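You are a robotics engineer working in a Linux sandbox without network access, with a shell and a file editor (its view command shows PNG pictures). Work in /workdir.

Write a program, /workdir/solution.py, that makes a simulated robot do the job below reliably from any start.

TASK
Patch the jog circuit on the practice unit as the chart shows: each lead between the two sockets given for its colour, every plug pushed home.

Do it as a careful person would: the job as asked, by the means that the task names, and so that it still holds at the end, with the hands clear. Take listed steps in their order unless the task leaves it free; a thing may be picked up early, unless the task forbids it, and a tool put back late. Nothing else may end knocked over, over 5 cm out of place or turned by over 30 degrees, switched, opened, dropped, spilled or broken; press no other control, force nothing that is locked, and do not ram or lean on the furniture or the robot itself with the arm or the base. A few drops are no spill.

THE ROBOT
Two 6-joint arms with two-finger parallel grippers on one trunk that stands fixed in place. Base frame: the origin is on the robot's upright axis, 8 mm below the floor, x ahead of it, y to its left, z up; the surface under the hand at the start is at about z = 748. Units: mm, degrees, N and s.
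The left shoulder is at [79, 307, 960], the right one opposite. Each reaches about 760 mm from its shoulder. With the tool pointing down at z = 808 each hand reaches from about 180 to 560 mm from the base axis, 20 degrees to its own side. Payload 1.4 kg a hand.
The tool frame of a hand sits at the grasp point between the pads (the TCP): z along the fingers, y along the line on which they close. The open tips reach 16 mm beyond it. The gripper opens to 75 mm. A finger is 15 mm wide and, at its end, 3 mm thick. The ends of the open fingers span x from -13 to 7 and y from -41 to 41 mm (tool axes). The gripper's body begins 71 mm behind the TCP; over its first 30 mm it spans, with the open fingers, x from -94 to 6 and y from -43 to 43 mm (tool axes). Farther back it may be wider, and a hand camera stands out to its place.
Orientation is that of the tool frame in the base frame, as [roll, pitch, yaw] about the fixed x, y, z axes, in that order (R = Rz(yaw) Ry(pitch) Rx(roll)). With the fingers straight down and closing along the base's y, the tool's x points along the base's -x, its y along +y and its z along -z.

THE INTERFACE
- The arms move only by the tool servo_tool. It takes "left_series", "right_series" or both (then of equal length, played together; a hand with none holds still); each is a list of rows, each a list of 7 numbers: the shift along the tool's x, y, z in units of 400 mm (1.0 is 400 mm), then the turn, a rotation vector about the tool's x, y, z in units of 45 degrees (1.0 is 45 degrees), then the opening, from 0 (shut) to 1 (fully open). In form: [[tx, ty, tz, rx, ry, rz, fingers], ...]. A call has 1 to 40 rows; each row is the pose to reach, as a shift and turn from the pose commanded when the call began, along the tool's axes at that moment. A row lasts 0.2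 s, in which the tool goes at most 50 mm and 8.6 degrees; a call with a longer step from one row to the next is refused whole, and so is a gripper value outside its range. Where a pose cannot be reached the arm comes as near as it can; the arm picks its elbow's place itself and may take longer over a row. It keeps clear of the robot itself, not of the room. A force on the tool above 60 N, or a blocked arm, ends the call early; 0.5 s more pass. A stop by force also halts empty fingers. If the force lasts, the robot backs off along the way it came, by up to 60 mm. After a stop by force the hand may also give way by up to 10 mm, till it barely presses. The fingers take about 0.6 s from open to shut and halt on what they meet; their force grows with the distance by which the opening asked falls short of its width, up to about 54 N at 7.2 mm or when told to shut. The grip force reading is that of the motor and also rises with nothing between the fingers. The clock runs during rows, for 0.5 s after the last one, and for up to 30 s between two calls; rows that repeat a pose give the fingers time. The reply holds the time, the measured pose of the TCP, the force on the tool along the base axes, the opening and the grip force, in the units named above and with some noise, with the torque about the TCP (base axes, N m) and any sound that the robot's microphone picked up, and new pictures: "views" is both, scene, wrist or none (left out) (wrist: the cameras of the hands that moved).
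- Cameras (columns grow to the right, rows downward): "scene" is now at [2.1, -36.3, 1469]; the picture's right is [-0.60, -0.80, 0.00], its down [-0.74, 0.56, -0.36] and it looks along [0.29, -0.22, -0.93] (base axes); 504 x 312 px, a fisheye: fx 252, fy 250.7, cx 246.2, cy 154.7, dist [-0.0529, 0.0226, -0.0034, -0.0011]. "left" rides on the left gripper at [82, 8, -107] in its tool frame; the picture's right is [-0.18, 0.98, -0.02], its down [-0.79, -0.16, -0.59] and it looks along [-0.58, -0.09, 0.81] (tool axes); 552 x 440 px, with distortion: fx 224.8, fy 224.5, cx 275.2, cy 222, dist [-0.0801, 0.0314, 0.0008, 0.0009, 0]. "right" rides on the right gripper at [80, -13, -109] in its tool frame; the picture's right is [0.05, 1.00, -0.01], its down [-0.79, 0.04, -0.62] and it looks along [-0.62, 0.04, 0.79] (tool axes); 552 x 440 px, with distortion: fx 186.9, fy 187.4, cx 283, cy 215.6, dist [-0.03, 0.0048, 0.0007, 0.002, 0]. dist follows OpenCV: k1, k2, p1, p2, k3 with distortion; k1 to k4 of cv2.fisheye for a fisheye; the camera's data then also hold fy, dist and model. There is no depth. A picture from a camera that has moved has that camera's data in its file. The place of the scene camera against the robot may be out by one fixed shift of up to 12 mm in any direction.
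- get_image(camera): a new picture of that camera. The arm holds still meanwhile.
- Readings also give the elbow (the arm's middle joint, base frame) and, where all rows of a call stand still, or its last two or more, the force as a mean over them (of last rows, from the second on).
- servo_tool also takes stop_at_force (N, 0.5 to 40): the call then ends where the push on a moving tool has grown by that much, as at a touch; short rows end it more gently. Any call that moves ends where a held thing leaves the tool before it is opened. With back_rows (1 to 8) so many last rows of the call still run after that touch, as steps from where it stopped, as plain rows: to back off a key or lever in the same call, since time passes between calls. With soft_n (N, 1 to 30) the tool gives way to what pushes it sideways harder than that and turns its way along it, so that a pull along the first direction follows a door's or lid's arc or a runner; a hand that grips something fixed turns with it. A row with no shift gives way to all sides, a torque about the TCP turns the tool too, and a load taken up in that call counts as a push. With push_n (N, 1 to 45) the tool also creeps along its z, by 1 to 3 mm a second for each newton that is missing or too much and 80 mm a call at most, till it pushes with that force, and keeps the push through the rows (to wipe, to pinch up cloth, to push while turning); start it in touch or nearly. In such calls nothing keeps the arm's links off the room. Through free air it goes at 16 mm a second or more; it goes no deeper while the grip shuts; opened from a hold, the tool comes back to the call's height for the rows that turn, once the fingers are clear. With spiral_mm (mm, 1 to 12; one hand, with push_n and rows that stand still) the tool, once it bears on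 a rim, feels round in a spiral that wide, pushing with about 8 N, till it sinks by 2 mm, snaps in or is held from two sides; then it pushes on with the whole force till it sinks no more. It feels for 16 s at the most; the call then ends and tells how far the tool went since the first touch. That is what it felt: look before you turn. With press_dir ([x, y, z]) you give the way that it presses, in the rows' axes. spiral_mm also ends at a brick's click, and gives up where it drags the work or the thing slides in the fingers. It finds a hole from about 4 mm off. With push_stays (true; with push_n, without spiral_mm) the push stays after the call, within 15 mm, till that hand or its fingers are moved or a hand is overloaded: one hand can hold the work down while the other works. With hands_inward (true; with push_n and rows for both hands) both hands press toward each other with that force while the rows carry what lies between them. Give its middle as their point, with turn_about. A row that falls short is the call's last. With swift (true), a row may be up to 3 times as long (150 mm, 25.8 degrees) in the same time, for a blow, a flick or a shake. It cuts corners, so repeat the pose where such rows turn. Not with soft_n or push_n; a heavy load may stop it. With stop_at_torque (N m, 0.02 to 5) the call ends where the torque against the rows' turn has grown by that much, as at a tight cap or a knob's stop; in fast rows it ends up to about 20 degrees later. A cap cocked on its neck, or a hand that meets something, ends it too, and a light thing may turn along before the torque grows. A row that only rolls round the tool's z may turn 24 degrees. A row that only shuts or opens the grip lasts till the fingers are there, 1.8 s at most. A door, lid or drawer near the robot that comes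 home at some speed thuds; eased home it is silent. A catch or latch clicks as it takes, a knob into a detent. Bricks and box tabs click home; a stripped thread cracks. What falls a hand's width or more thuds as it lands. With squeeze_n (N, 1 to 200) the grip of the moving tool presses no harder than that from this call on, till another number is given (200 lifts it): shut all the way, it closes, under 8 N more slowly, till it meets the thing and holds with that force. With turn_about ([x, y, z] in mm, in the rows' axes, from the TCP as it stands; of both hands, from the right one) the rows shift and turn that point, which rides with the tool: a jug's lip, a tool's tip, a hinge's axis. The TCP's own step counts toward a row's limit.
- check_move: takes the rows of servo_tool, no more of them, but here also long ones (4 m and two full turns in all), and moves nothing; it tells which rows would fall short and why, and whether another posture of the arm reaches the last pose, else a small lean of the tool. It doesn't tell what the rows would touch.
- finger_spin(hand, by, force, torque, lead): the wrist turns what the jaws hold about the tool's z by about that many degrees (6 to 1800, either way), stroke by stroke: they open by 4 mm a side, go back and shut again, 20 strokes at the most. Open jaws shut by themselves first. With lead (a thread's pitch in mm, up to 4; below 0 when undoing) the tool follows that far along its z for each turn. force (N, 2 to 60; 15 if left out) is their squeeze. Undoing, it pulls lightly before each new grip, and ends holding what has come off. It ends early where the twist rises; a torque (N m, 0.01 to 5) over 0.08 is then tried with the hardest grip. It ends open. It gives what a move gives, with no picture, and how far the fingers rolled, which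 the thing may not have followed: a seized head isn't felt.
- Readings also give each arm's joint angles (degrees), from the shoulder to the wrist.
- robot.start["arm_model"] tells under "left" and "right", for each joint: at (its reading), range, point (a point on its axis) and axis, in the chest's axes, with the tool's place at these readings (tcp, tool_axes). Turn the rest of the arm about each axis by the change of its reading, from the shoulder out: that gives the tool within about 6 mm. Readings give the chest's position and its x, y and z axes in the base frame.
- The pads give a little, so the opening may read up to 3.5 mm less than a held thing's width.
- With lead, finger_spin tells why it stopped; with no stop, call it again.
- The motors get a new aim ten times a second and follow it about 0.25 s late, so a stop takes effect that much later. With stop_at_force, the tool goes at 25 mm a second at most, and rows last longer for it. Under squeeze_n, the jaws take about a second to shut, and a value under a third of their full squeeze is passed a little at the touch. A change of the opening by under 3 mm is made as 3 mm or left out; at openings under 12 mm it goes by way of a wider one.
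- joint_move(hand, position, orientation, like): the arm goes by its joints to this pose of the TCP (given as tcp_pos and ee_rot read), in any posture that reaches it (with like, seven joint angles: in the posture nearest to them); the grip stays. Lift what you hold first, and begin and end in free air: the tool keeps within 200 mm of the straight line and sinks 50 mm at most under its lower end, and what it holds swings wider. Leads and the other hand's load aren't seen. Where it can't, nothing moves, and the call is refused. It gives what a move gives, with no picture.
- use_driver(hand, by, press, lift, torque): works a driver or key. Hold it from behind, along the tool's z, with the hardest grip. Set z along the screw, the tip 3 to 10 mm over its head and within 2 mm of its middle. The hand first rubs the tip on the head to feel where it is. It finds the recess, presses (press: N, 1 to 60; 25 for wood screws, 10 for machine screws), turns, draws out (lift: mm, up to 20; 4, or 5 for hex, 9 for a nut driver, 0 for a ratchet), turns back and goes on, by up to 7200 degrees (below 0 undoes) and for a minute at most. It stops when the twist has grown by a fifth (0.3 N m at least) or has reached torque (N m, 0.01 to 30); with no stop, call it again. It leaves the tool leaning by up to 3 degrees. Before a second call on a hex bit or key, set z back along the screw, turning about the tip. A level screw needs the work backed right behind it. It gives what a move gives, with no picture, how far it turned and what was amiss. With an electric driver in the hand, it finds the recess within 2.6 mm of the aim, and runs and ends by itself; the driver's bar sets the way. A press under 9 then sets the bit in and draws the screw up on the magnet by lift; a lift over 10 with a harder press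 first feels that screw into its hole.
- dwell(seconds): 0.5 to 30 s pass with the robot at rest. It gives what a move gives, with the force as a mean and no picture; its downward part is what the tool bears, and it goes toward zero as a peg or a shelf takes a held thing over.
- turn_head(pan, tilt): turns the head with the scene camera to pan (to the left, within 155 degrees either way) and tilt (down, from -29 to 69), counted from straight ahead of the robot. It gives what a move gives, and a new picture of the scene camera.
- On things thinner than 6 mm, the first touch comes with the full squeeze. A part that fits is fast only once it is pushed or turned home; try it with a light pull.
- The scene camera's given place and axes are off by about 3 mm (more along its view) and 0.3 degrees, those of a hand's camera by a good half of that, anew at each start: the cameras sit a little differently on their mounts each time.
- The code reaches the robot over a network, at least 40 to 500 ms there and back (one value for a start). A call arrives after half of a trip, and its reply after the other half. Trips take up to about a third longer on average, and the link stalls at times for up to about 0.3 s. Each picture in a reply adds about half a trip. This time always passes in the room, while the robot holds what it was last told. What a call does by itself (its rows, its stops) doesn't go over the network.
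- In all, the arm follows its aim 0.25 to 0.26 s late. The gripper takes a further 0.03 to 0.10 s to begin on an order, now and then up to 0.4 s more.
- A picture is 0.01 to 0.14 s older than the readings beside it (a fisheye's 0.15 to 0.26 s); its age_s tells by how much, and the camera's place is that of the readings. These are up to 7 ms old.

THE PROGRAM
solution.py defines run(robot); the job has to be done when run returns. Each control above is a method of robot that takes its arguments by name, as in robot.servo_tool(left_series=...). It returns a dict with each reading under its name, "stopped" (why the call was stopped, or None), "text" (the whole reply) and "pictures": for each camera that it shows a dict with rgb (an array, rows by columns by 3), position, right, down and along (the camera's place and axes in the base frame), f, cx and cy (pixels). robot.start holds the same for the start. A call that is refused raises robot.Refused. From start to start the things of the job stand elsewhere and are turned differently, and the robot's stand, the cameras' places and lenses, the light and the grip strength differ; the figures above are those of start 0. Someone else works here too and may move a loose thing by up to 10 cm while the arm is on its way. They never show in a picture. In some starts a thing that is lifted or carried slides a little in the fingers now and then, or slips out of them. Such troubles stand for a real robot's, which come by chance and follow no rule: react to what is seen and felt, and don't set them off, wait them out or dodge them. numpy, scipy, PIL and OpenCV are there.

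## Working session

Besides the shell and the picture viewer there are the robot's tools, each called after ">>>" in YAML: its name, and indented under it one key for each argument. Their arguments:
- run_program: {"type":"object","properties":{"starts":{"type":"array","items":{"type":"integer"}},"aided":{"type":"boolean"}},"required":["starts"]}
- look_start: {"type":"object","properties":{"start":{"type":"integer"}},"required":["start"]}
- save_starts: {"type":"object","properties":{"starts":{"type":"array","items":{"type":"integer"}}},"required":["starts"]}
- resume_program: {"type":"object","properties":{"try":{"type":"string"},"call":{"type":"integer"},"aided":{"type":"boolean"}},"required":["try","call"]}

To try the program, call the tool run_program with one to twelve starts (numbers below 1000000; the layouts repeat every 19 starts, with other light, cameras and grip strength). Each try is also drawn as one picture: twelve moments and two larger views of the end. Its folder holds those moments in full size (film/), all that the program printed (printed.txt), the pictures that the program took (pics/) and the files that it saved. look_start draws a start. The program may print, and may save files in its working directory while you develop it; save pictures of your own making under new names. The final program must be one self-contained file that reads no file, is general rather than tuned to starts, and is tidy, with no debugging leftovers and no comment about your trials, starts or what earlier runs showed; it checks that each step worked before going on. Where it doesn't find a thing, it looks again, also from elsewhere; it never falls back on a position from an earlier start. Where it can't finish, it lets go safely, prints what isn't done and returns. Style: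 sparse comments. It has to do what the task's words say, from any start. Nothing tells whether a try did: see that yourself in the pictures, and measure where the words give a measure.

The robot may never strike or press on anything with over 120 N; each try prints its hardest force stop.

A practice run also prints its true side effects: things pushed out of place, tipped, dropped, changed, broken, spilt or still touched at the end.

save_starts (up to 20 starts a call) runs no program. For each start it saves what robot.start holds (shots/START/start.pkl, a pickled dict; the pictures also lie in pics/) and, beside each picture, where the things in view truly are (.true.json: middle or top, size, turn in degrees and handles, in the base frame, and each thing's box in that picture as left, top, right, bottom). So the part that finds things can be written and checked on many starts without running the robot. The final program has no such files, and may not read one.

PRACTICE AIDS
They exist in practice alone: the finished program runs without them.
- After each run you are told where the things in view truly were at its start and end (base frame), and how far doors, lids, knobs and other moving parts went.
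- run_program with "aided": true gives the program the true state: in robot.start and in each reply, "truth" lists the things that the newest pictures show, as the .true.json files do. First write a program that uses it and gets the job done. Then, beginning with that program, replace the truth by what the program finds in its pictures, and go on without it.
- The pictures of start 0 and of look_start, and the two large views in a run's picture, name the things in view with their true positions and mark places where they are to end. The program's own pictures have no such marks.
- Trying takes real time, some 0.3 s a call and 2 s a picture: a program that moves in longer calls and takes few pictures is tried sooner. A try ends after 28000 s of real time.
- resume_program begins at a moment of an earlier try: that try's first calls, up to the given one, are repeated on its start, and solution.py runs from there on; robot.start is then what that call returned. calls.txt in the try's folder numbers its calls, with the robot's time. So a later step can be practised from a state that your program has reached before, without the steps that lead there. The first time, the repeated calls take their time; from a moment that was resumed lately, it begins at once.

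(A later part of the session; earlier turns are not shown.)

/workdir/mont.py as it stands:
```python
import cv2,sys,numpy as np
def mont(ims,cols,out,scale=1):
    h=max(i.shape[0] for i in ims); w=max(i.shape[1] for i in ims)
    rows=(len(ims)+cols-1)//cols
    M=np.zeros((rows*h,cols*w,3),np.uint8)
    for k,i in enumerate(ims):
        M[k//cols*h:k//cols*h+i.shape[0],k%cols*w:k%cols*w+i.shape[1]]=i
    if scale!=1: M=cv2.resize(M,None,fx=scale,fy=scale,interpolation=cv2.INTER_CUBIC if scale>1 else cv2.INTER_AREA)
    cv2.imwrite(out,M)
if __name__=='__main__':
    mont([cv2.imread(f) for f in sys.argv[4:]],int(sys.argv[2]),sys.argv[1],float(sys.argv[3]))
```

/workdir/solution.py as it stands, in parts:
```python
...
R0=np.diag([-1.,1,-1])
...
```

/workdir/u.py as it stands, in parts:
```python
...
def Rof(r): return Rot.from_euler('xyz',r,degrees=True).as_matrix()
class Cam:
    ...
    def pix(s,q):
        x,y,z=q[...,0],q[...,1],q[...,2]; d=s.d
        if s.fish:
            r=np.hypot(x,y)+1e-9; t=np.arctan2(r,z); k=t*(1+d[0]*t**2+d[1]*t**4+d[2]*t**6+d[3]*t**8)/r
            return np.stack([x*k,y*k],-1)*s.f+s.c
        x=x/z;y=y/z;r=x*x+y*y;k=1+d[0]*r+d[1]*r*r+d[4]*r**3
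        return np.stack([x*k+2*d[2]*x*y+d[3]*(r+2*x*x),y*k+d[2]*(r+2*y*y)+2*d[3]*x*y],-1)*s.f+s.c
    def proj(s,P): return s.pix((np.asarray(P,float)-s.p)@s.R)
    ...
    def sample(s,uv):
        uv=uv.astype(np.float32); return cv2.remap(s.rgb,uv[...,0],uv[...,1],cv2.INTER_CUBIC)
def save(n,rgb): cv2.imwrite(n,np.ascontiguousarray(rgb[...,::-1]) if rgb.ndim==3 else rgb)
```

View /workdir/v/a.png

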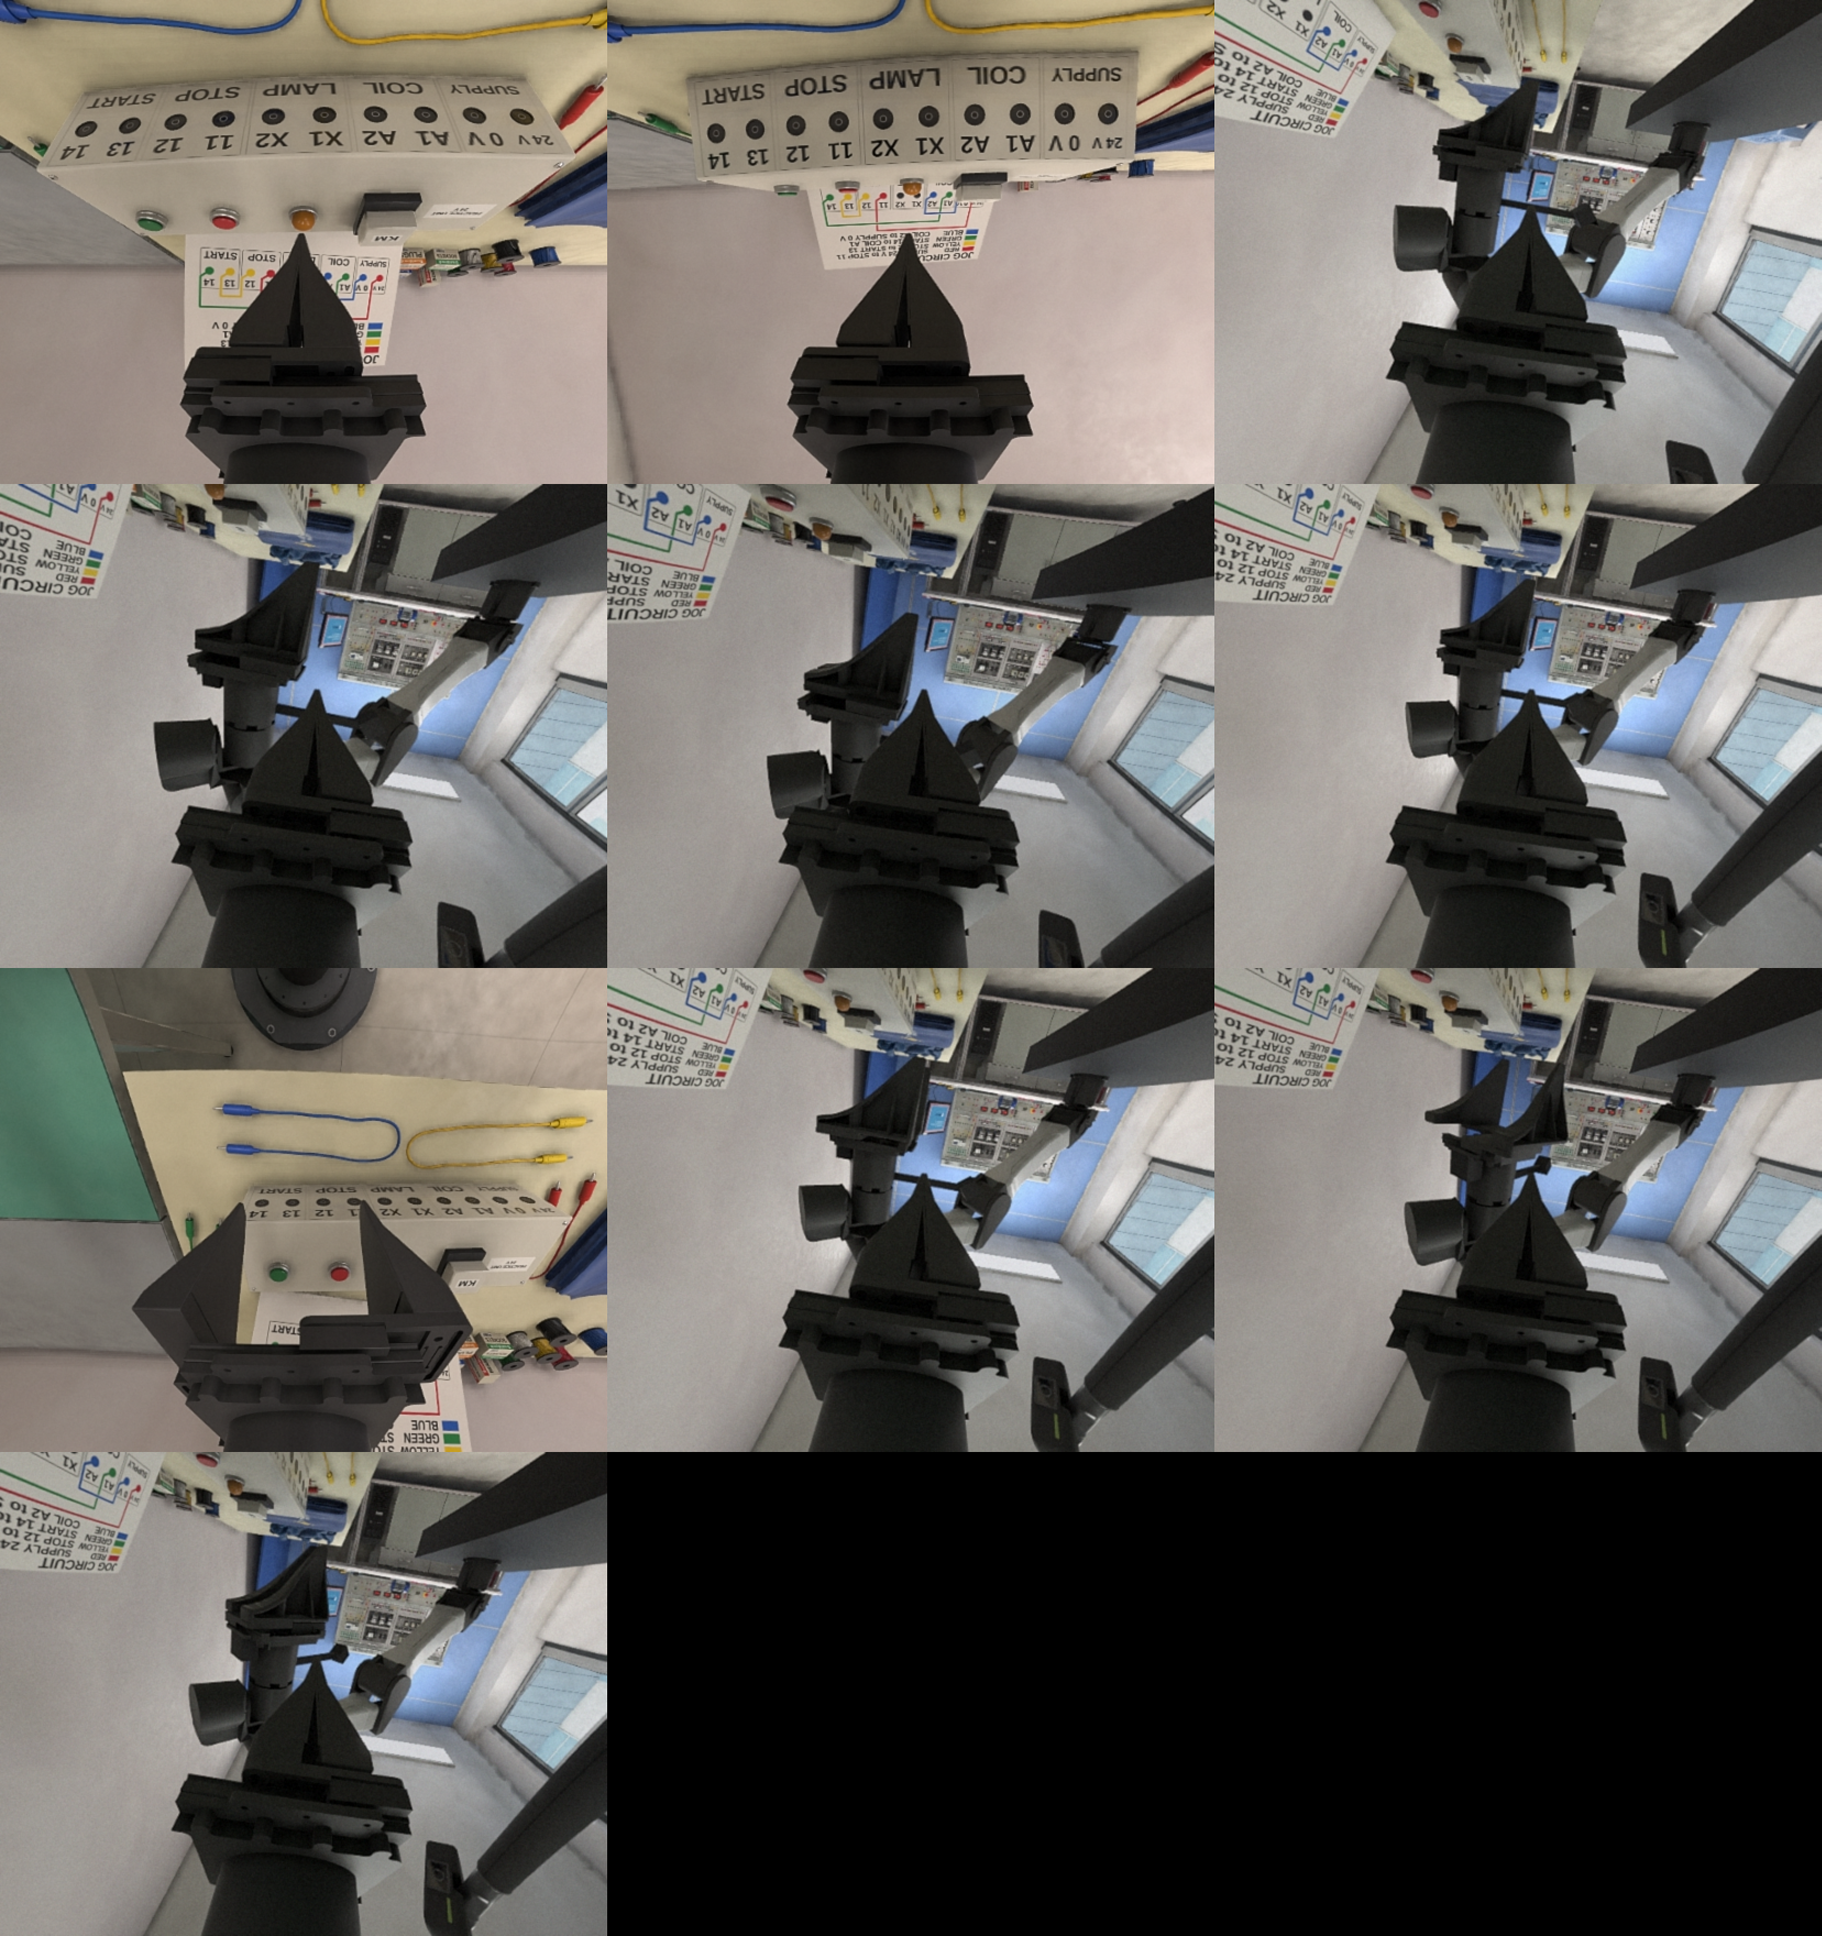

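```bash
cd /workdir; cat > prof.py <<'E'
from u import *
log=pickle.load(open('runs/003_start3/log.pkl','rb'))
ims=[]
for r in log[15:17]:
    c=Cam(r['pictures']['right']); R=Rof(r['left_ee_rot']); p=np.array(r['left_tcp_pos'])
    X,Z=np.meshgrid(np.arange(-170,130,1/3),np.arange(-260,40,1/3))
    P=np.stack([X,X*0,Z],-1)@R.T+p
    im=(255*(c.sample(c.proj(P))/255.)**.6).astype(np.uint8)[...,::-1].copy()
    for x in range(-160,130,20): cv2.line(im,((x+170)*3,0),((x+170)*3,900),(0,255,0) if x else (0,0,255),1)
    for z in range(-260,40,20): cv2.line(im,(0,(z+260)*3),(900,(z+260)*3),(0,255,0) if z else (0,0,255),1)
    ims.append(im)
mont(ims,2,'v/a.png')
E
python3 prof.py
cat > face_ba.py <<'E'
from u import *
# face frame: u right, v up, w out of the face; pitch 40
cams=[Cam(r['pictures']['left']) for r in pickle.load(open('runs/003_start3/log.pkl','rb'))[:12]]
l2=pickle.load(open('runs/002_start3/log.pkl','rb'))
cams+= [Cam(r['pictures']['left']) for r in l2 if 'left' in r['pictures']][4:7]
F=np.array([[0,-1,0],[0,0,1],[-1,0,0.]]).T; O=np.array([453,123,782.])
for c in cams: c.p=F.T@(c.p-O); c.R=F.T@c.R; c.p0=c.p.copy(); c.R0=c.R.copy()
res=.25
U,V=np.meshgrid(np.arange(-230,230,res),np.arange(70,-80,-res))
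def rect(c):
    uv=c.proj(np.stack([U,V,U*0],-1)); g=c.sample(uv).astype(np.float32).mean(-1)
    ok=(uv[...,0]>2)&(uv[...,0]<549)&(uv[...,1]>2)&(uv[...,1]<437)
    bg=cv2.GaussianBlur(cv2.morphologyEx(cv2.GaussianBlur(g,(0,0),3),cv2.MORPH_CLOSE,np.ones((91,91))),(0,0),8)
    return g/(bg+1e-3),ok,g
def sockets(c):
    n,ok,_=rect(c); m=((n<.62)&ok).astype(np.uint8)
    m=cv2.morphologyEx(m,cv2.MORPH_CLOSE,np.ones((7,7)))
    N,L,S,C=cv2.connectedComponentsWithStats(m); out={}
    for i in range(1,N):
        w,h,a=S[i,2]*res,S[i,3]*res,S[i,4]*res*res
        if 15<w<23 and 15<h<23 and a>.72*w*h and ok[S[i,1]-4:S[i,1]+S[i,3]+4,S[i,0]-4:S[i,0]+S[i,2]+4].all():
            u,v=C[i,0]*res-230,70-C[i,1]*res
            if abs(v)<14: out[int(round(u/40+4.5))]=c.proj([u,v,0])
    return out
def apply(c,x): c.p=c.p+x[:3]; c.R=Rot.from_rotvec(x[3:]).as_matrix()@c.R
def pj(c,x,P): return c.pix((P-c.p-x[:3])@(Rot.from_rotvec(x[3:]).as_matrix()@c.R))
for it in range(2):
  for c in cams:
    c.s=sockets(c); P=np.array([[(k-4.5)*40,0,0] for k in c.s]); uv=np.array(list(c.s.values()))
    r=least_squares(lambda x:np.r_[(pj(c,x,P)-uv).ravel()/.1,x[:3]/5,x[3:]/.05],np.zeros(6)); apply(c,r.x)
    if it: print(len(P),np.abs(r.fun[:-6]).max()*.1,c.p-c.p0,Rot.from_matrix(c.R@c.R0.T).as_rotvec(degrees=True))
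T=rect(cams[13])[0]
feats=[((k-4.5)*40,v) for v in (25,-33) for k in range(10)]
def sub(a,u,v,w,h): 
    x=int(round((u+230)/res));y=int(round((70-v)/res)); return a[y-int(h/res):y+int(h/res)+1,x-int(w/res):x+int(w/res)+1]
for it in range(4):
    obs=[]
    for ci,c in enumerate(cams):
        n,ok,_=rect(c); c.s=sockets(c)
        for fi,(u,v) in enumerate(feats):
            if not sub(ok,u,v,22,14).all(): continue
            m=cv2.matchTemplate(sub(n,u,v,22,14),sub(T,u,v,19,11),cv2.TM_CCOEFF_NORMED)
            y,x=np.unravel_index(m.argmax(),m.shape)
            if m[y,x]<.8 or min(x,y)==0 or max(x,y)==24: continue
            dx=(m[y,x-1]-m[y,x+1])/2/(m[y,x-1]+m[y,x+1]-2*m[y,x]); dy=(m[y-1,x]-m[y+1,x])/2/(m[y-1,x]+m[y+1,x]-2*m[y,x])
            obs.append((ci,fi,c.proj([u+(x+dx-12)*res,v-(y+dy-12)*res,0])))
        for k,uv in c.s.items(): obs.append((ci,20+k,uv))
    nc=len(cams); CI=np.array([o[0] for o in obs]); FI=np.array([o[1] for o in obs]); UV=np.array([o[2] for o in obs])
    def f(x):
        P=np.zeros((30,3)); P[:20,:2]=np.array(feats)+x[6*nc:6*nc+40].reshape(-1,2); P[20:,0]=(np.arange(10)-4.5)*40; P[20:,2]=x[-1]
        return np.concatenate([(pj(c,x[6*i:6*i+6],P[FI[CI==i]])-UV[CI==i]).ravel() for i,c in enumerate(cams)])
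    r=least_squares(f,np.zeros(6*nc+41),x_scale='jac',loss='soft_l1',f_scale=.2)
    print(it,len(obs),r.fun.std(),'socket height',r.x[-1],np.abs(r.x[6*nc:-1]).max())
    for i,c in enumerate(cams): apply(c,r.x[6*i:6*i+6])
    A=0;W=0;G=0
    for c in cams:
        n,ok,g=rect(c); ok=cv2.erode(ok.astype(np.uint8),np.ones((41,41)))
        w=ok/((U-c.p[0])**2+(V-c.p[1])**2+c.p[2]**2)**2; A=A+n*w;W=W+w; G=G+g*w
    T=(A/(W+1e-20)).astype(np.float32); G=G/(W+1e-20)
for c in cams: print(c.p0,c.p-c.p0,Rot.from_matrix(c.R@c.R0.T).as_rotvec(degrees=True))
np.save('faceT.npy',T)
cv2.imwrite('v/b.png',np.vstack([np.clip(T*230,0,255),G*1.3]))
E
python3 face_ba.py
```

```text
10 0.0931691058748072 [-0.75  1.34  5.13] [-2.12 -0.05  0.43]
6 0.04398852040159795 [-0.32 -1.6   4.69] [-2.5  -0.31  0.5 ]
8 0.07863018825236168 [-0.88 -1.8   4.11] [-2.53 -0.5   0.05]
9 0.041697886921269856 [-0.99 -1.96  3.45] [-2.53 -0.46 -0.38]
10 0.04234091018753361 [-0.87 -2.05  2.82] [-2.46 -0.48 -0.69]
8 0.06132196547395097 [-0.33 -2.24  2.05] [-2.45 -0.48 -0.93]
7 0.043060818625207276 [ 0.01 -2.54  0.88] [-2.45 -0.42 -1.13]
7 0.03661415418534375 [-3.1  -0.36  3.48] [-2.23  0.   -0.65]
10 0.06244617345879533 [-3.23  1.18  4.72] [-2.12  0.22 -0.08]
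8 0.08704360635832131 [ 1.37 -0.54  2.11] [-1.71  0.01 -0.25]
10 0.06584416587793385 [0.65 1.59 3.03] [-1.68 -0.   -0.07]
10 0.07219300520509364 [-0.97 -0.64  2.95] [-2.29 -0.46 -0.77]
9 0.0575206465277347 [-1.47 -1.13  4.24] [-2.42 -0.22 -0.1 ]
10 0.046498530613604316 [-1.14 -0.88  3.  ] [-2.3 -0.4 -0.6]
9 0.04335031908701126 [-0.61 -1.68  1.98] [-2.3  -0.38 -0.96]
0 382 0.02819965699647233 socket height 0.4197764994973679 0.8954165766692316
1 382 0.026737531341977667 socket height 0.4201424439949469 0.024726244434741664
2 382 0.02666130499014519 socket height 0.4185684600220944 0.008824383949563381
3 382 0.02665829030201404 socket height 0.4195068483863072 0.008462891096086703
[-149.   126.2  206.7] [-0.7  -1.37  7.15] [-1.4  -0.04  0.43]
[-177.5   40.5  154.1] [-0.38 -4.48  5.72] [-1.47 -0.34  0.52]
[-118.3   40.2  153.7] [-0.85 -4.76  5.25] [-1.46 -0.5   0.04]
[-59.3  40.6 154.4] [-0.99 -5.04  4.6 ] [-1.42 -0.46 -0.38]
[  0.7  40.1 153.9] [-0.9  -5.24  3.99] [-1.3  -0.48 -0.69]
[ 61.   40.7 154. ] [-0.37 -5.66  3.29] [-1.2  -0.48 -0.93]
[120.9  40.5 154. ] [-0.05 -6.18  2.18] [-1.11 -0.42 -1.13]
[ -3.7  94.7 162.9] [-3.01 -2.43  5.13] [-1.51  0.02 -0.68]
[-101.5  118.4  160. ] [-3.24 -0.52  6.38] [-1.54  0.22 -0.09]
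[ -1.9  95.7 179. ] [ 1.3  -1.93  3.29] [-1.27 -0.01 -0.24]
[-10.2 160.1 120.2] [0.71 1.18 3.95] [-1.5   0.   -0.08]
[-10.8  90.7 204.9] [-1.   -4.45  4.99] [-1.24 -0.45 -0.77]
[-88.8  52.5 176.6] [-1.44 -4.12  5.48] [-1.47 -0.21 -0.11]
[ -8.5  82.5 175.2] [-1.13 -3.85  4.74] [-1.35 -0.4  -0.6 ]
[ 81.2  52.6 176.2] [-0.63 -5.09  3.34] [-1.21 -0.38 -0.96][ WARN:0@48.117] global loadsave.cpp:1063 imwrite_ Unsupported depth image for selected encoder is fallbacked to CV_8U.
```

View /workdir/v/a.png

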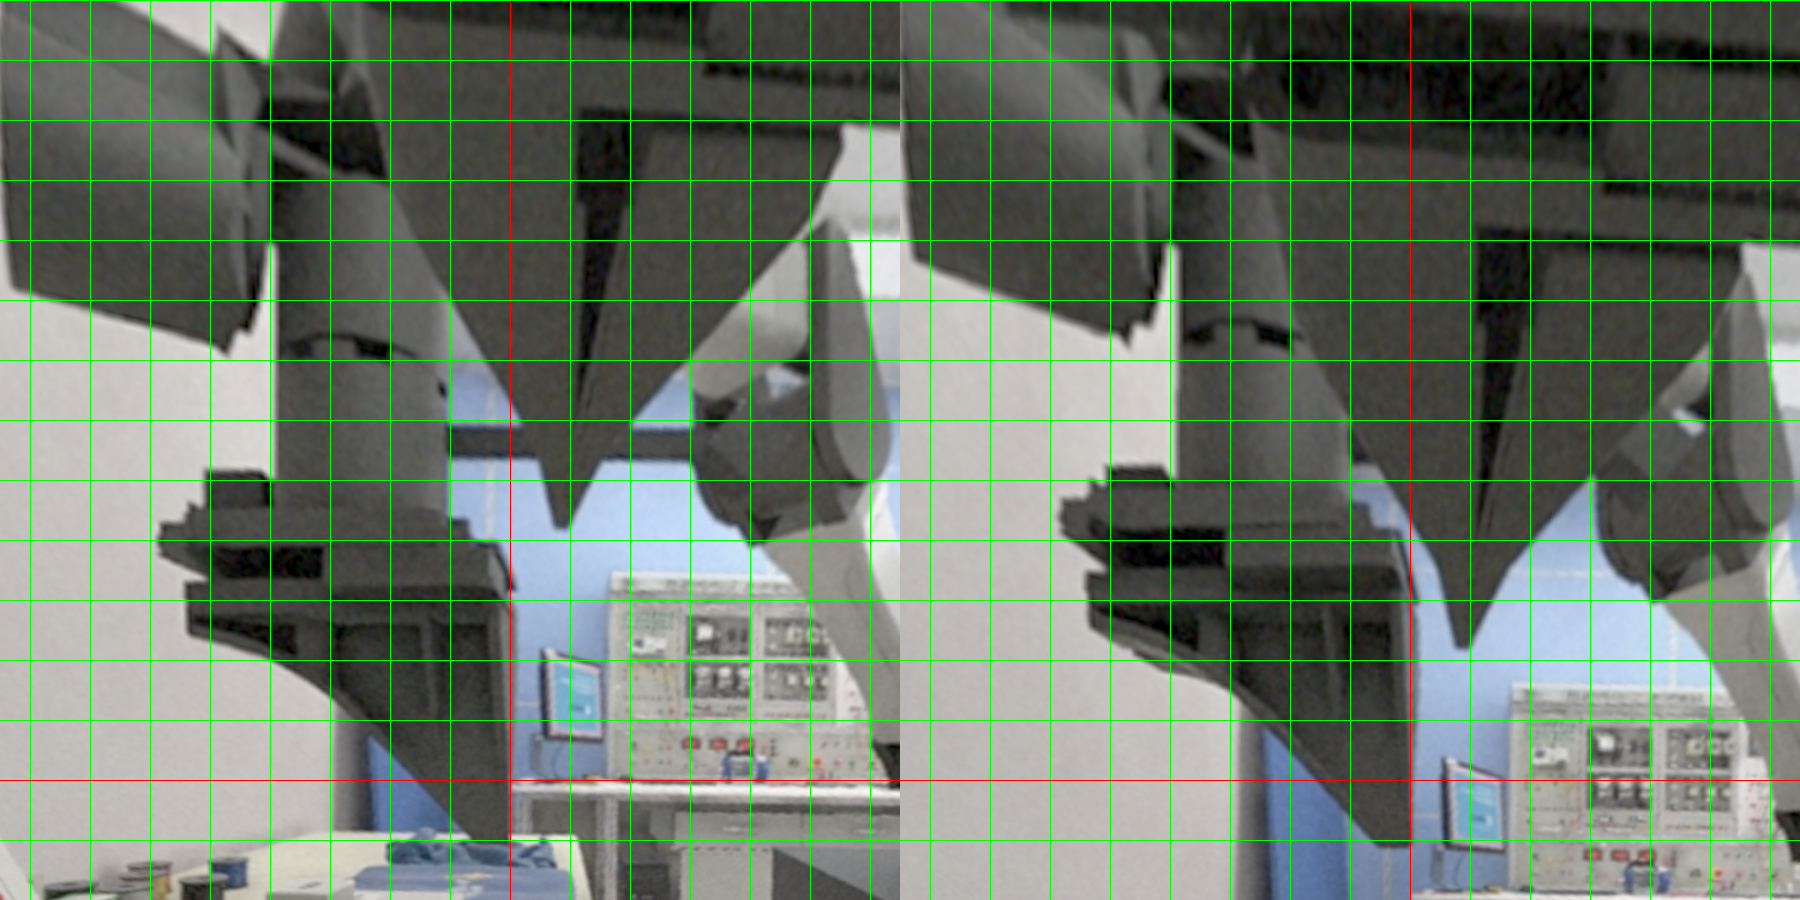

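View /workdir/v/b.png

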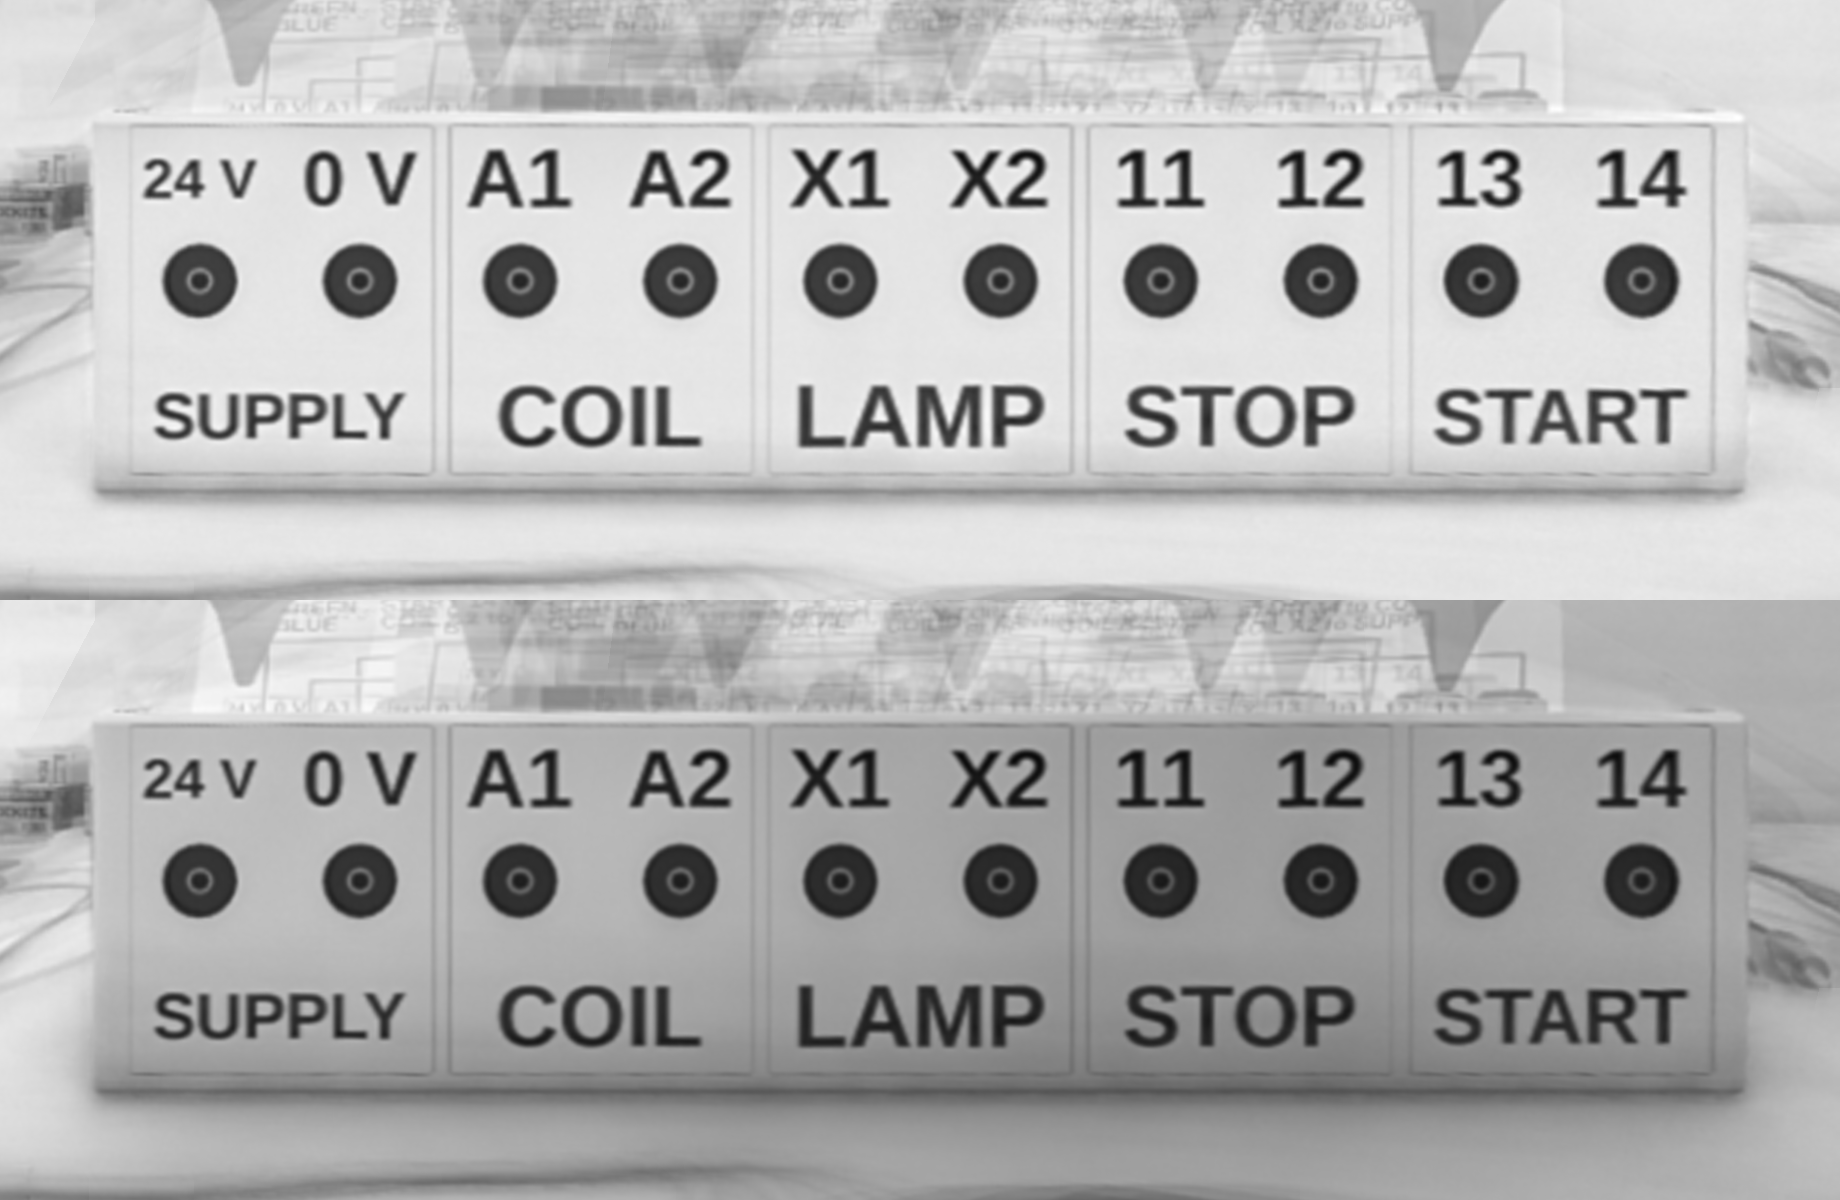

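```bash
cd /workdir; cat >> face_ba.py <<'E'
pickle.dump([(c.p,c.R) for c in cams],open('ba_poses.pkl','wb'))
E
python3 face_ba.py >/dev/null 2>&1
cat > t1.py <<'E'
from u import *
ims=[]
for s in range(12):
    st=pickle.load(open(f'shots/{s}/start.pkl','rb'))
    for h in('left','right'):
        c=Cam(st['pictures'][h]); R=Rof(st[h+'_ee_rot']); p=np.array(st[h+'_tcp_pos'])
        for sg in(-1,1):
            P=np.array([[7,37.5*sg,16],[7,40.5*sg,16],[-8,37.5*sg,16],[7,37.5*sg,0]])
            uv=c.proj(P@R.T+p); o=(uv[0]-[16,10]).astype(int)
            im=cv2.resize(c.rgb[o[1]:o[1]+36,o[0]:o[0]+32,::-1],None,fx=5,fy=5,interpolation=cv2.INTER_CUBIC)
            for q in uv: cv2.circle(im,tuple(((q-o+.5)*5).astype(int)),2,(0,0,255),-1)
            ims.append(im)
mont(ims,12,'v/a.png')
for s in range(19):
    T={}
    for cam in('scene','left','right'):
        for x in json.load(open(f'shots/{s}/pics/000_{cam}.true.json'))['things']: T[(x['name'],tuple(x['centre']))]=x
    U=[x for x in T.values() if x['name']=='practice unit']
    if not U: continue
    U=U[0]; a=np.radians(U['yaw']); eu=np.array([np.cos(a),np.sin(a)]); ew=np.array([np.sin(a),-np.cos(a)])
    o=[]
    for x in T.values():
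        d=np.array(x['centre'][:2])-U['centre'][:2]
        if 'plug' in x['name']: o.append('%s(%d,%d,%d)'%(x['name'][0],d@eu,d@ew-U['size'][1]/2,(x['yaw']-U['yaw']+180)%360-180))
        if 'shirt' in x['name'] or 'chart' in x['name']: o.append('%s(%d,%d)'%(x['name'][-5:],d@eu,d@ew-U['size'][1]/2))
    print(s,U['size'][0]//2,*o)
for s in (0,1,2):
    st=pickle.load(open(f'shots/{s}/start.pkl','rb'))
    for h in('left','right'):
        m=st['arm_model'][h]; R=np.eye(3); t=np.zeros(3); print(h)
        q=[0,0,0,90,0,90,0]
        for i in (0,1,3,4,5,6):
            print('  ',R@m['point'][i]+t,R@m['axis'][i],end='')
            Q=Rot.from_rotvec(np.array(m['axis'][i])*(q[i]-m['at'][i]),degrees=True).as_matrix(); t=t+R@(m['point'][i]-Q@m['point'][i]); R=R@Q
        print('\n  tcp',R@m['tcp']+t,(R@np.array(m['tool_axes']).T).ravel())
E
python3 t1.py
```

```text
0 206.0 r(-244,-66,172) r(-293,-73,172) y(-251,102,83) y(-245,53,83) g(260,-88,-27) g(304,-66,-27) b(206,88,100) b(197,38,100) shirt(-529,-84)
3 204.0 r(-273,-17,-164) r(-321,-3,-164) y(-237,91,95) y(-241,41,95) g(265,-76,-14) g(314,-63,-14) b(209,108,84) b(214,58,84)
4 183.0 r(-246,-97,-140) y(-150,135,96) y(-156,85,96) g(285,-87,-10) b(297,52,92) b(295,2,92)
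6 213.0 r(-227,71,175) r(-277,67,175) y(-140,81,69) y(-123,34,69) g(254,-24,-5) g(304,-19,-5) b(263,117,82) b(271,67,82)
7 194.0 r(-263,16,-144) r(-303,46,-144) y(-118,118,104) y(-130,69,104) g(231,-25,41) g(269,-58,41) b(214,78,129) b(182,40,129)
11 193.0 r(-258,19,-164) r(-307,33,-164) y(-237,133,96) y(-240,82,97) g(270,-43,-6) g(319,-37,-6) b(150,90,101) b(138,40,97)
12 209.0 r(-266,-30,-162) r(-312,-14,-162) y(-225,121,83) y(-220,72,83) g(266,-24,3) g(316,-26,3) b(158,85,88) b(160,35,88)
13 210.0 r(-272,71,148) r(-314,45,148) y(-201,134,60) y(-176,90,60) g(256,-4,-10) g(306,4,-10) b(154,136,108) b(138,89,108) shirt(-524,-42)
14 190.0 r(-268,-42,162) r(-316,-58,162) y(-269,87,98) y(-276,37,98) g(251,0,-38) g(291,31,-38) b(167,105,100) b(157,56,100) shirt(-533,-124)
15 212.0 r(-271,-102,162) r(-319,-117,162) y(-278,71,70) y(-260,24,70) g(241,95,-7) g(290,102,-7) b(129,144,79) b(141,94,79) shirt(-538,-136)
16 189.0 r(-224,-76,-157) r(-270,-57,-157) y(-138,126,82) y(-127,77,74) g(230,70,16) g(278,55,16) b(138,148,63) chart(78,-254)
17 190.0 r(-276,-55,168) r(-325,-67,168) y(-279,72,79) y(-268,23,79) g(231,59,16) g(279,44,16) b(160,125,99) b(152,77,99)
18 197.0 r(-290,2,157) r(-336,-16,157) y(-218,124,46) y(-184,89,45) g(221,50,16) g(269,36,16) b(150,151,102) b(140,101,102) chart(29,-263)
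left
   [ 60.  300.  -40.9] [ 0.  0. -1.]   [ 79.99 299.94   0.  ] [0. 1. 0.]   [ 79.98 300.   263.97] [0. 1. 0.]   [325.04 299.91 324.04] [0. 1. 0.]   [399.08 299.98 363.52] [ 0. -0.  1.]   [434.35 300.01 324.03] [-1.  0.  0.]
  tcp [565.34 299.94 279.99] [-0.  0.  1.  0.  1. -0. -1.  0. -0.]
right
   [  60.  -300.   -40.9] [0. 0. 1.]   [  80.04 -299.94    0.  ] [-0.  1.  0.]   [  80.04 -299.95  264.03] [-0.  1.  0.]   [ 325.03 -300.    323.97] [-0.  1. -0.]   [ 399.01 -299.94  363.47] [-0. -0. -1.]   [ 434.33 -299.97  323.95] [ 1. -0. -0.]
  tcp [ 565.38 -299.94  279.89] [-0.  0.  1. -0.  1. -0. -1. -0. -0.]
left
   [ 60.  300.  -40.9] [ 0.  0. -1.]   [ 80.02 299.98   0.  ] [-0.  1.  0.]   [ 80.02 299.94 264.01] [-0.  1.  0.]   [325.02 300.01 324.03] [-0.  1. -0.]   [399.   300.02 363.51] [0. 0. 1.]   [434.32 299.98 324.01] [-1. -0.  0.]
  tcp [565.3  300.03 279.94] [-0. -0.  1.  0.  1.  0. -1.  0. -0.]
right
   [  60.  -300.   -40.9] [0. 0. 1.]   [  80.02 -299.92    0.  ] [0. 1. 0.]   [  79.99 -299.91  264.04] [0. 1. 0.]   [ 324.93 -299.99  323.98] [0. 1. 0.]   [ 398.93 -300.03  363.51] [ 0. -0. -1.]   [ 434.23 -300.06  324.06] [ 1. -0.  0.]
  tcp [ 565.2  -300.07  280.07] [ 0.  0.  1. -0.  1. -0. -1. -0.  0.]
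left
   [ 60.  300.  -40.9] [ 0.  0. -1.]   [ 80.04 299.97   0.  ] [0. 1. 0.]   [ 80.05 299.97 263.96] [0. 1. 0.]   [325.   299.96 323.95] [0. 1. 0.]   [399.02 299.99 363.43] [ 0. -0.  1.]   [434.3  299.96 323.96] [-1. -0.  0.]
  tcp [565.26 300.02 279.93] [-0. -0.  1.  0.  1.  0. -1. -0. -0.]
right
   [  60.  -300.   -40.9] [0. 0. 1.]   [  80.01 -299.92   -0.  ] [-0.  1.  0.]   [  80.02 -299.96  264.  ] [-0.  1.  0.]   [ 325.04 -300.01  323.98] [-0.  1.  0.]   [ 399.06 -299.98  363.44] [-0. -0. -1.]   [ 434.34 -299.96  324.  ] [ 1. -0. -0.]
  tcp [ 565.31 -299.94  279.89] [-0.  0.  1.  0.  1. -0. -1.  0. -0.]
```

View /workdir/v/a.png

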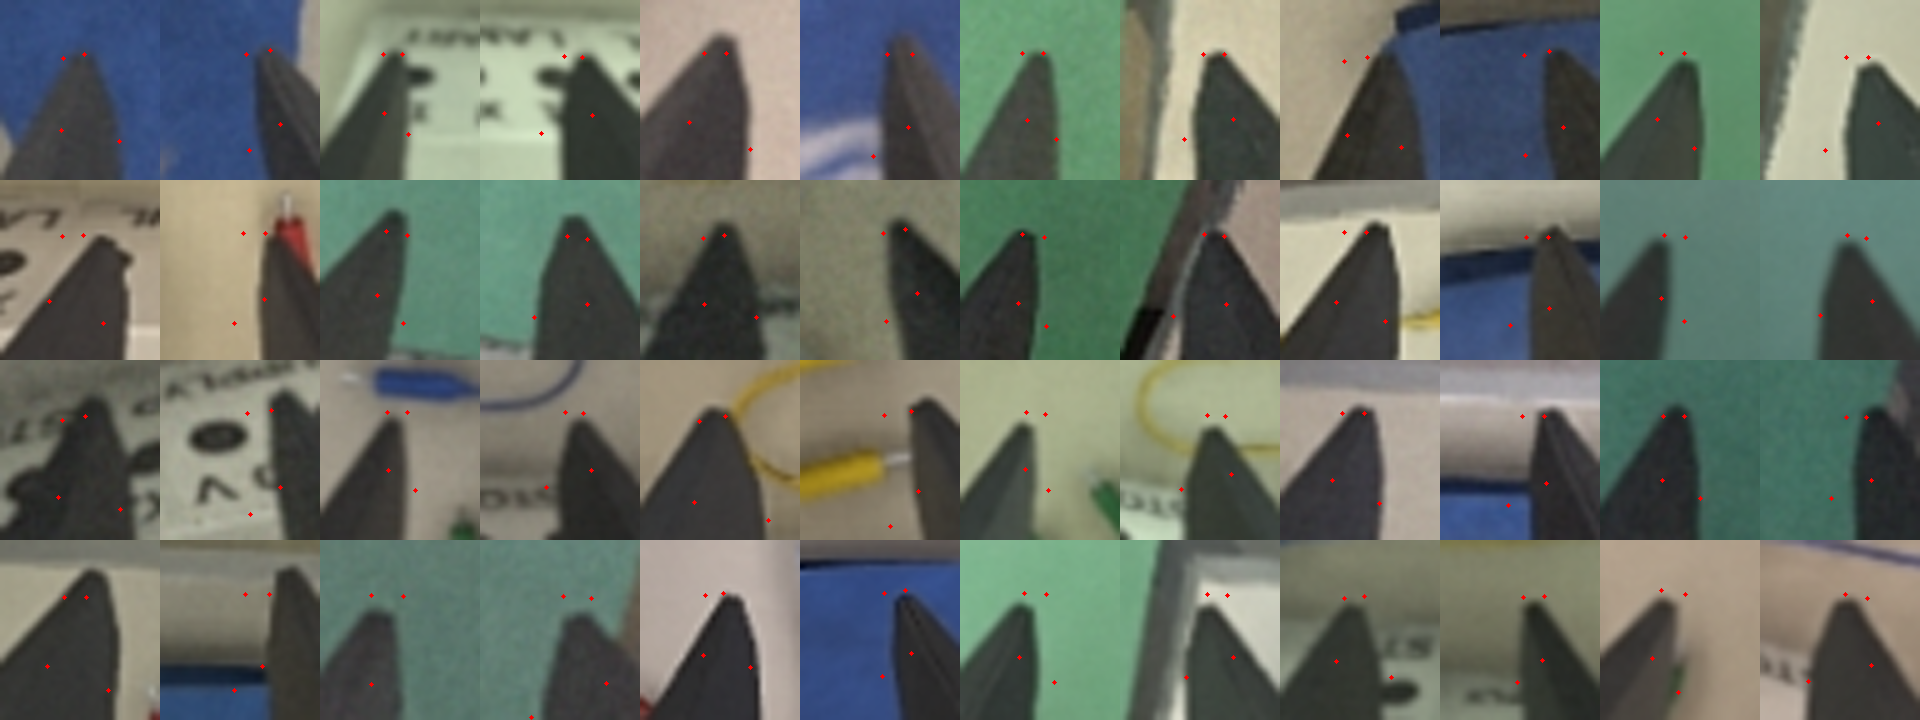

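```bash
cd /workdir; cat > t2.py <<'E'
from u import *
st=pickle.load(open('shots/3/start.pkl','rb')); m=st['arm_model']['left']; I=[0,1,3,4,5,6]
pt=np.array(m['point'])[I]+[0,0,960]; ax=np.array(m['axis'])[I]; ax/=np.linalg.norm(ax,axis=1)[:,None]; at=np.array(m['at'])[I]
def fk(q):
    R=np.eye(3); t=np.zeros(3); P=[];A=[]
    for i in range(6):
        P.append(R@pt[i]+t); A.append(R@ax[i])
        Q=Rot.from_rotvec(ax[i]*(q[i]-at[i]),degrees=True).as_matrix(); t=t+R@(pt[i]-Q@pt[i]); R=R@Q
    return R@(np.array(m['tcp'])+[0,0,960])+t,R@np.array(m['tool_axes']).T,np.array(P),np.array(A)
L=pickle.load(open('runs/003_start3/log.pkl','rb'))[:12]+[r for r in pickle.load(open('runs/002_start3/log.pkl','rb')) if 'left' in r['pictures']][4:7]
ba=pickle.load(open('ba_poses.pkl','rb'))
Q=[np.array(r['left_joint angles'])[I] for r in L]
G=[];CT=[]
for r,q in zip(L,Q):
    p,R,P,A=fk(q); c=Cam(r['pictures']['left'])
    CT.append((R.T@(c.p-p),R.T@c.R))
    print(p-r['left_tcp_pos'],CT[-1][0],Rot.from_matrix(CT[-1][1]).as_rotvec(degrees=True))
    ms=[(1,(P[1]+P[2])/2,1.4),(2,(P[2]+P[3])/2,1.0),(3,(P[3]+P[4])/2,.45),(4,P[5],.4),(5,p+R@[-40,0,-70],.7)]
    G.append([sum(mm*9.8*np.cross(x-P[i],[0,0,-1])@A[i] for j,x,mm in ms if j>=i)/1000 for i in range(6)])
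G=np.array(G); print(G)
F=np.array([[0,-1,0],[0,0,1],[-1,0,0.]]).T
def f(x,show=False):
    o=[]
    for r,q,g,(bp,bR),(cp,cR) in zip(L,Q,G,ba,CT):
        p,R,_,_=fk(q+x[:6]+x[6:12]*g)
        cp=p+R@(cp+x[17:20]); cR=R@Rot.from_rotvec(x[20:23],degrees=True).as_matrix()@cR
        Fu=Rot.from_euler('z',x[15],degrees=True).as_matrix()@F
        e=np.r_[Fu@bp*(1+x[16])+[453,123,784]+x[12:15]-cp,Rot.from_matrix(Fu@bR@cR.T).as_rotvec(degrees=True)]
        if show: print(e)
        o.append(e/[.4,.4,.4,.1,.1,.1])
    return np.r_[np.concatenate(o),x[:6]/1.5,x[6:12]/[.1,.1,.1,.5,.5,.5],x[17:20]/1.7,x[20:23]/.17]
r=least_squares(f,np.zeros(23)); f(r.x,True); print(r.x[:6],r.x[6:12],r.x[12:16],r.x[16],409/412.5-1,r.x[17:]); print(np.sqrt(np.diag(np.linalg.inv(r.jac.T@r.jac))).round(4).tolist())
E
python3 t2.py
```

```text
[ 0.04 -0.15  0.51] [  80.2    11.77 -106.89] [-25.67 -27.53  88.71]
[-0.29 -0.21 -0.08] [  80.05   11.32 -106.76] [-25.85 -27.58  88.67]
[0.17 0.06 0.04] [  80.32   11.33 -107.15] [-25.76 -27.55  88.69]
[-0.5   0.03 -0.43] [  79.55   11.6  -106.86] [-25.86 -27.63  88.68]
[ 0.29 -0.14  0.34] [  80.39   11.81 -107.17] [-25.73 -27.52  88.77]
[-0.26 -0.25 -0.12] [  80.13   11.62 -106.67] [-25.8  -27.55  88.67]
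[-0.18  0.25 -0.44] [  79.9    11.24 -106.94] [-25.78 -27.61  88.6 ]
[ 0.22 -0.05  0.45] [  80.79   11.7  -107.15] [-25.62 -27.5   88.71]
[-0.05  0.18 -0.02] [  80.14   11.53 -106.92] [-25.7  -27.63  88.65]
[0.02 0.18 0.19] [  80.22   11.54 -107.08] [-25.74 -27.58  88.69]
[-0.25  0.03 -0.21] [  79.78   11.46 -107.24] [-25.79 -27.61  88.59]
[0.36 0.06 0.39] [  80.52   11.61 -107.18] [-25.67 -27.56  88.8 ]
[ 0.21 -0.24 -0.06] [  80.14   11.72 -107.04] [-25.78 -27.53  88.71]
[ 0.45  0.22 -0.03] [  80.49   11.42 -107.31] [-25.66 -27.61  88.76]
[0.25 0.49 0.31] [  80.39   11.18 -107.28] [-25.68 -27.57  88.71]
[[ 0.    3.52  5.77  1.37 -0.07  0.  ]
 [ 0.    5.17  3.75  1.62 -0.01  0.  ]
 [ 0.    5.42  3.79  1.59 -0.09  0.  ]
 [ 0.    5.98  3.93  1.52 -0.16  0.  ]
 [ 0.    6.85  4.16  1.43 -0.23  0.  ]
 [ 0.    7.9   4.45  1.34 -0.29  0.  ]
 [ 0.    9.1   4.77  1.25 -0.34  0.  ]
 [ 0.    6.96  5.29  1.38 -0.06  0.  ]
 [ 0.    6.07  5.38  1.18  0.05  0.  ]
 [ 0.    6.26  5.    0.88 -0.44  0.  ]
 [ 0.    8.51  5.74  0.97 -0.17  0.  ]
 [ 0.    4.82  5.06  1.37 -0.27  0.  ]
 [ 0.    5.16  4.25  1.47 -0.15  0.  ]
 [ 0.    5.97  4.98  1.36 -0.25  0.  ]
 [ 0.    7.99  4.72  1.22 -0.34  0.  ]]
[-0.12  0.13  0.24 -0.11 -0.01  0.1 ]
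[-0.08 -0.    0.45 -0.1  -0.04 -0.07]
[-0.01 -0.08  0.19 -0.07 -0.04 -0.18]
[-0.01 -0.16 -0.06  0.   -0.   -0.11]
[-0.14 -0.08 -0.05  0.03 -0.03 -0.1 ]
[-0.17 -0.13 -0.08  0.04 -0.04 -0.09]
[ 0.27  0.29 -0.01  0.07 -0.08 -0.02]
[ 0.28 -0.13  0.1   0.16 -0.06  0.16]
[-0.07 -0.02 -0.05  0.15 -0.09  0.2 ]
[ 0.51  0.04 -0.2  -0.07 -0.01  0.16]
[-0.42 -0.21  0.48 -0.09 -0.03 -0.  ]
[-0.4  -0.42 -0.37  0.07  0.06 -0.07]
[ 0.24  0.33 -0.17 -0.05  0.03  0.07]
[-0.1   0.08 -0.09  0.02  0.02 -0.07]
[ 0.22  0.35 -0.39  0.07 -0.02 -0.03]
[ 0.   -0.57  0.35  0.82 -0.46  0.29] [ 0.    0.07  0.05  0.49  0.72 -0.  ] [-9.3   0.28 -0.62 -0.2 ] -0.022966820950176152 -0.00848484848484854 [ 2.76 -2.09 -1.65  0.17 -0.41  0.05]
[1.4899, 0.2626, 0.2199, 0.2194, 0.1136, 0.1769, 0.1, 0.0176, 0.0273, 0.1518, 0.2098, 0.5, 4.668, 10.0243, 1.1579, 1.4934, 0.0021, 0.7022, 0.6184, 0.6039, 0.1041, 0.0858, 0.1653]
```

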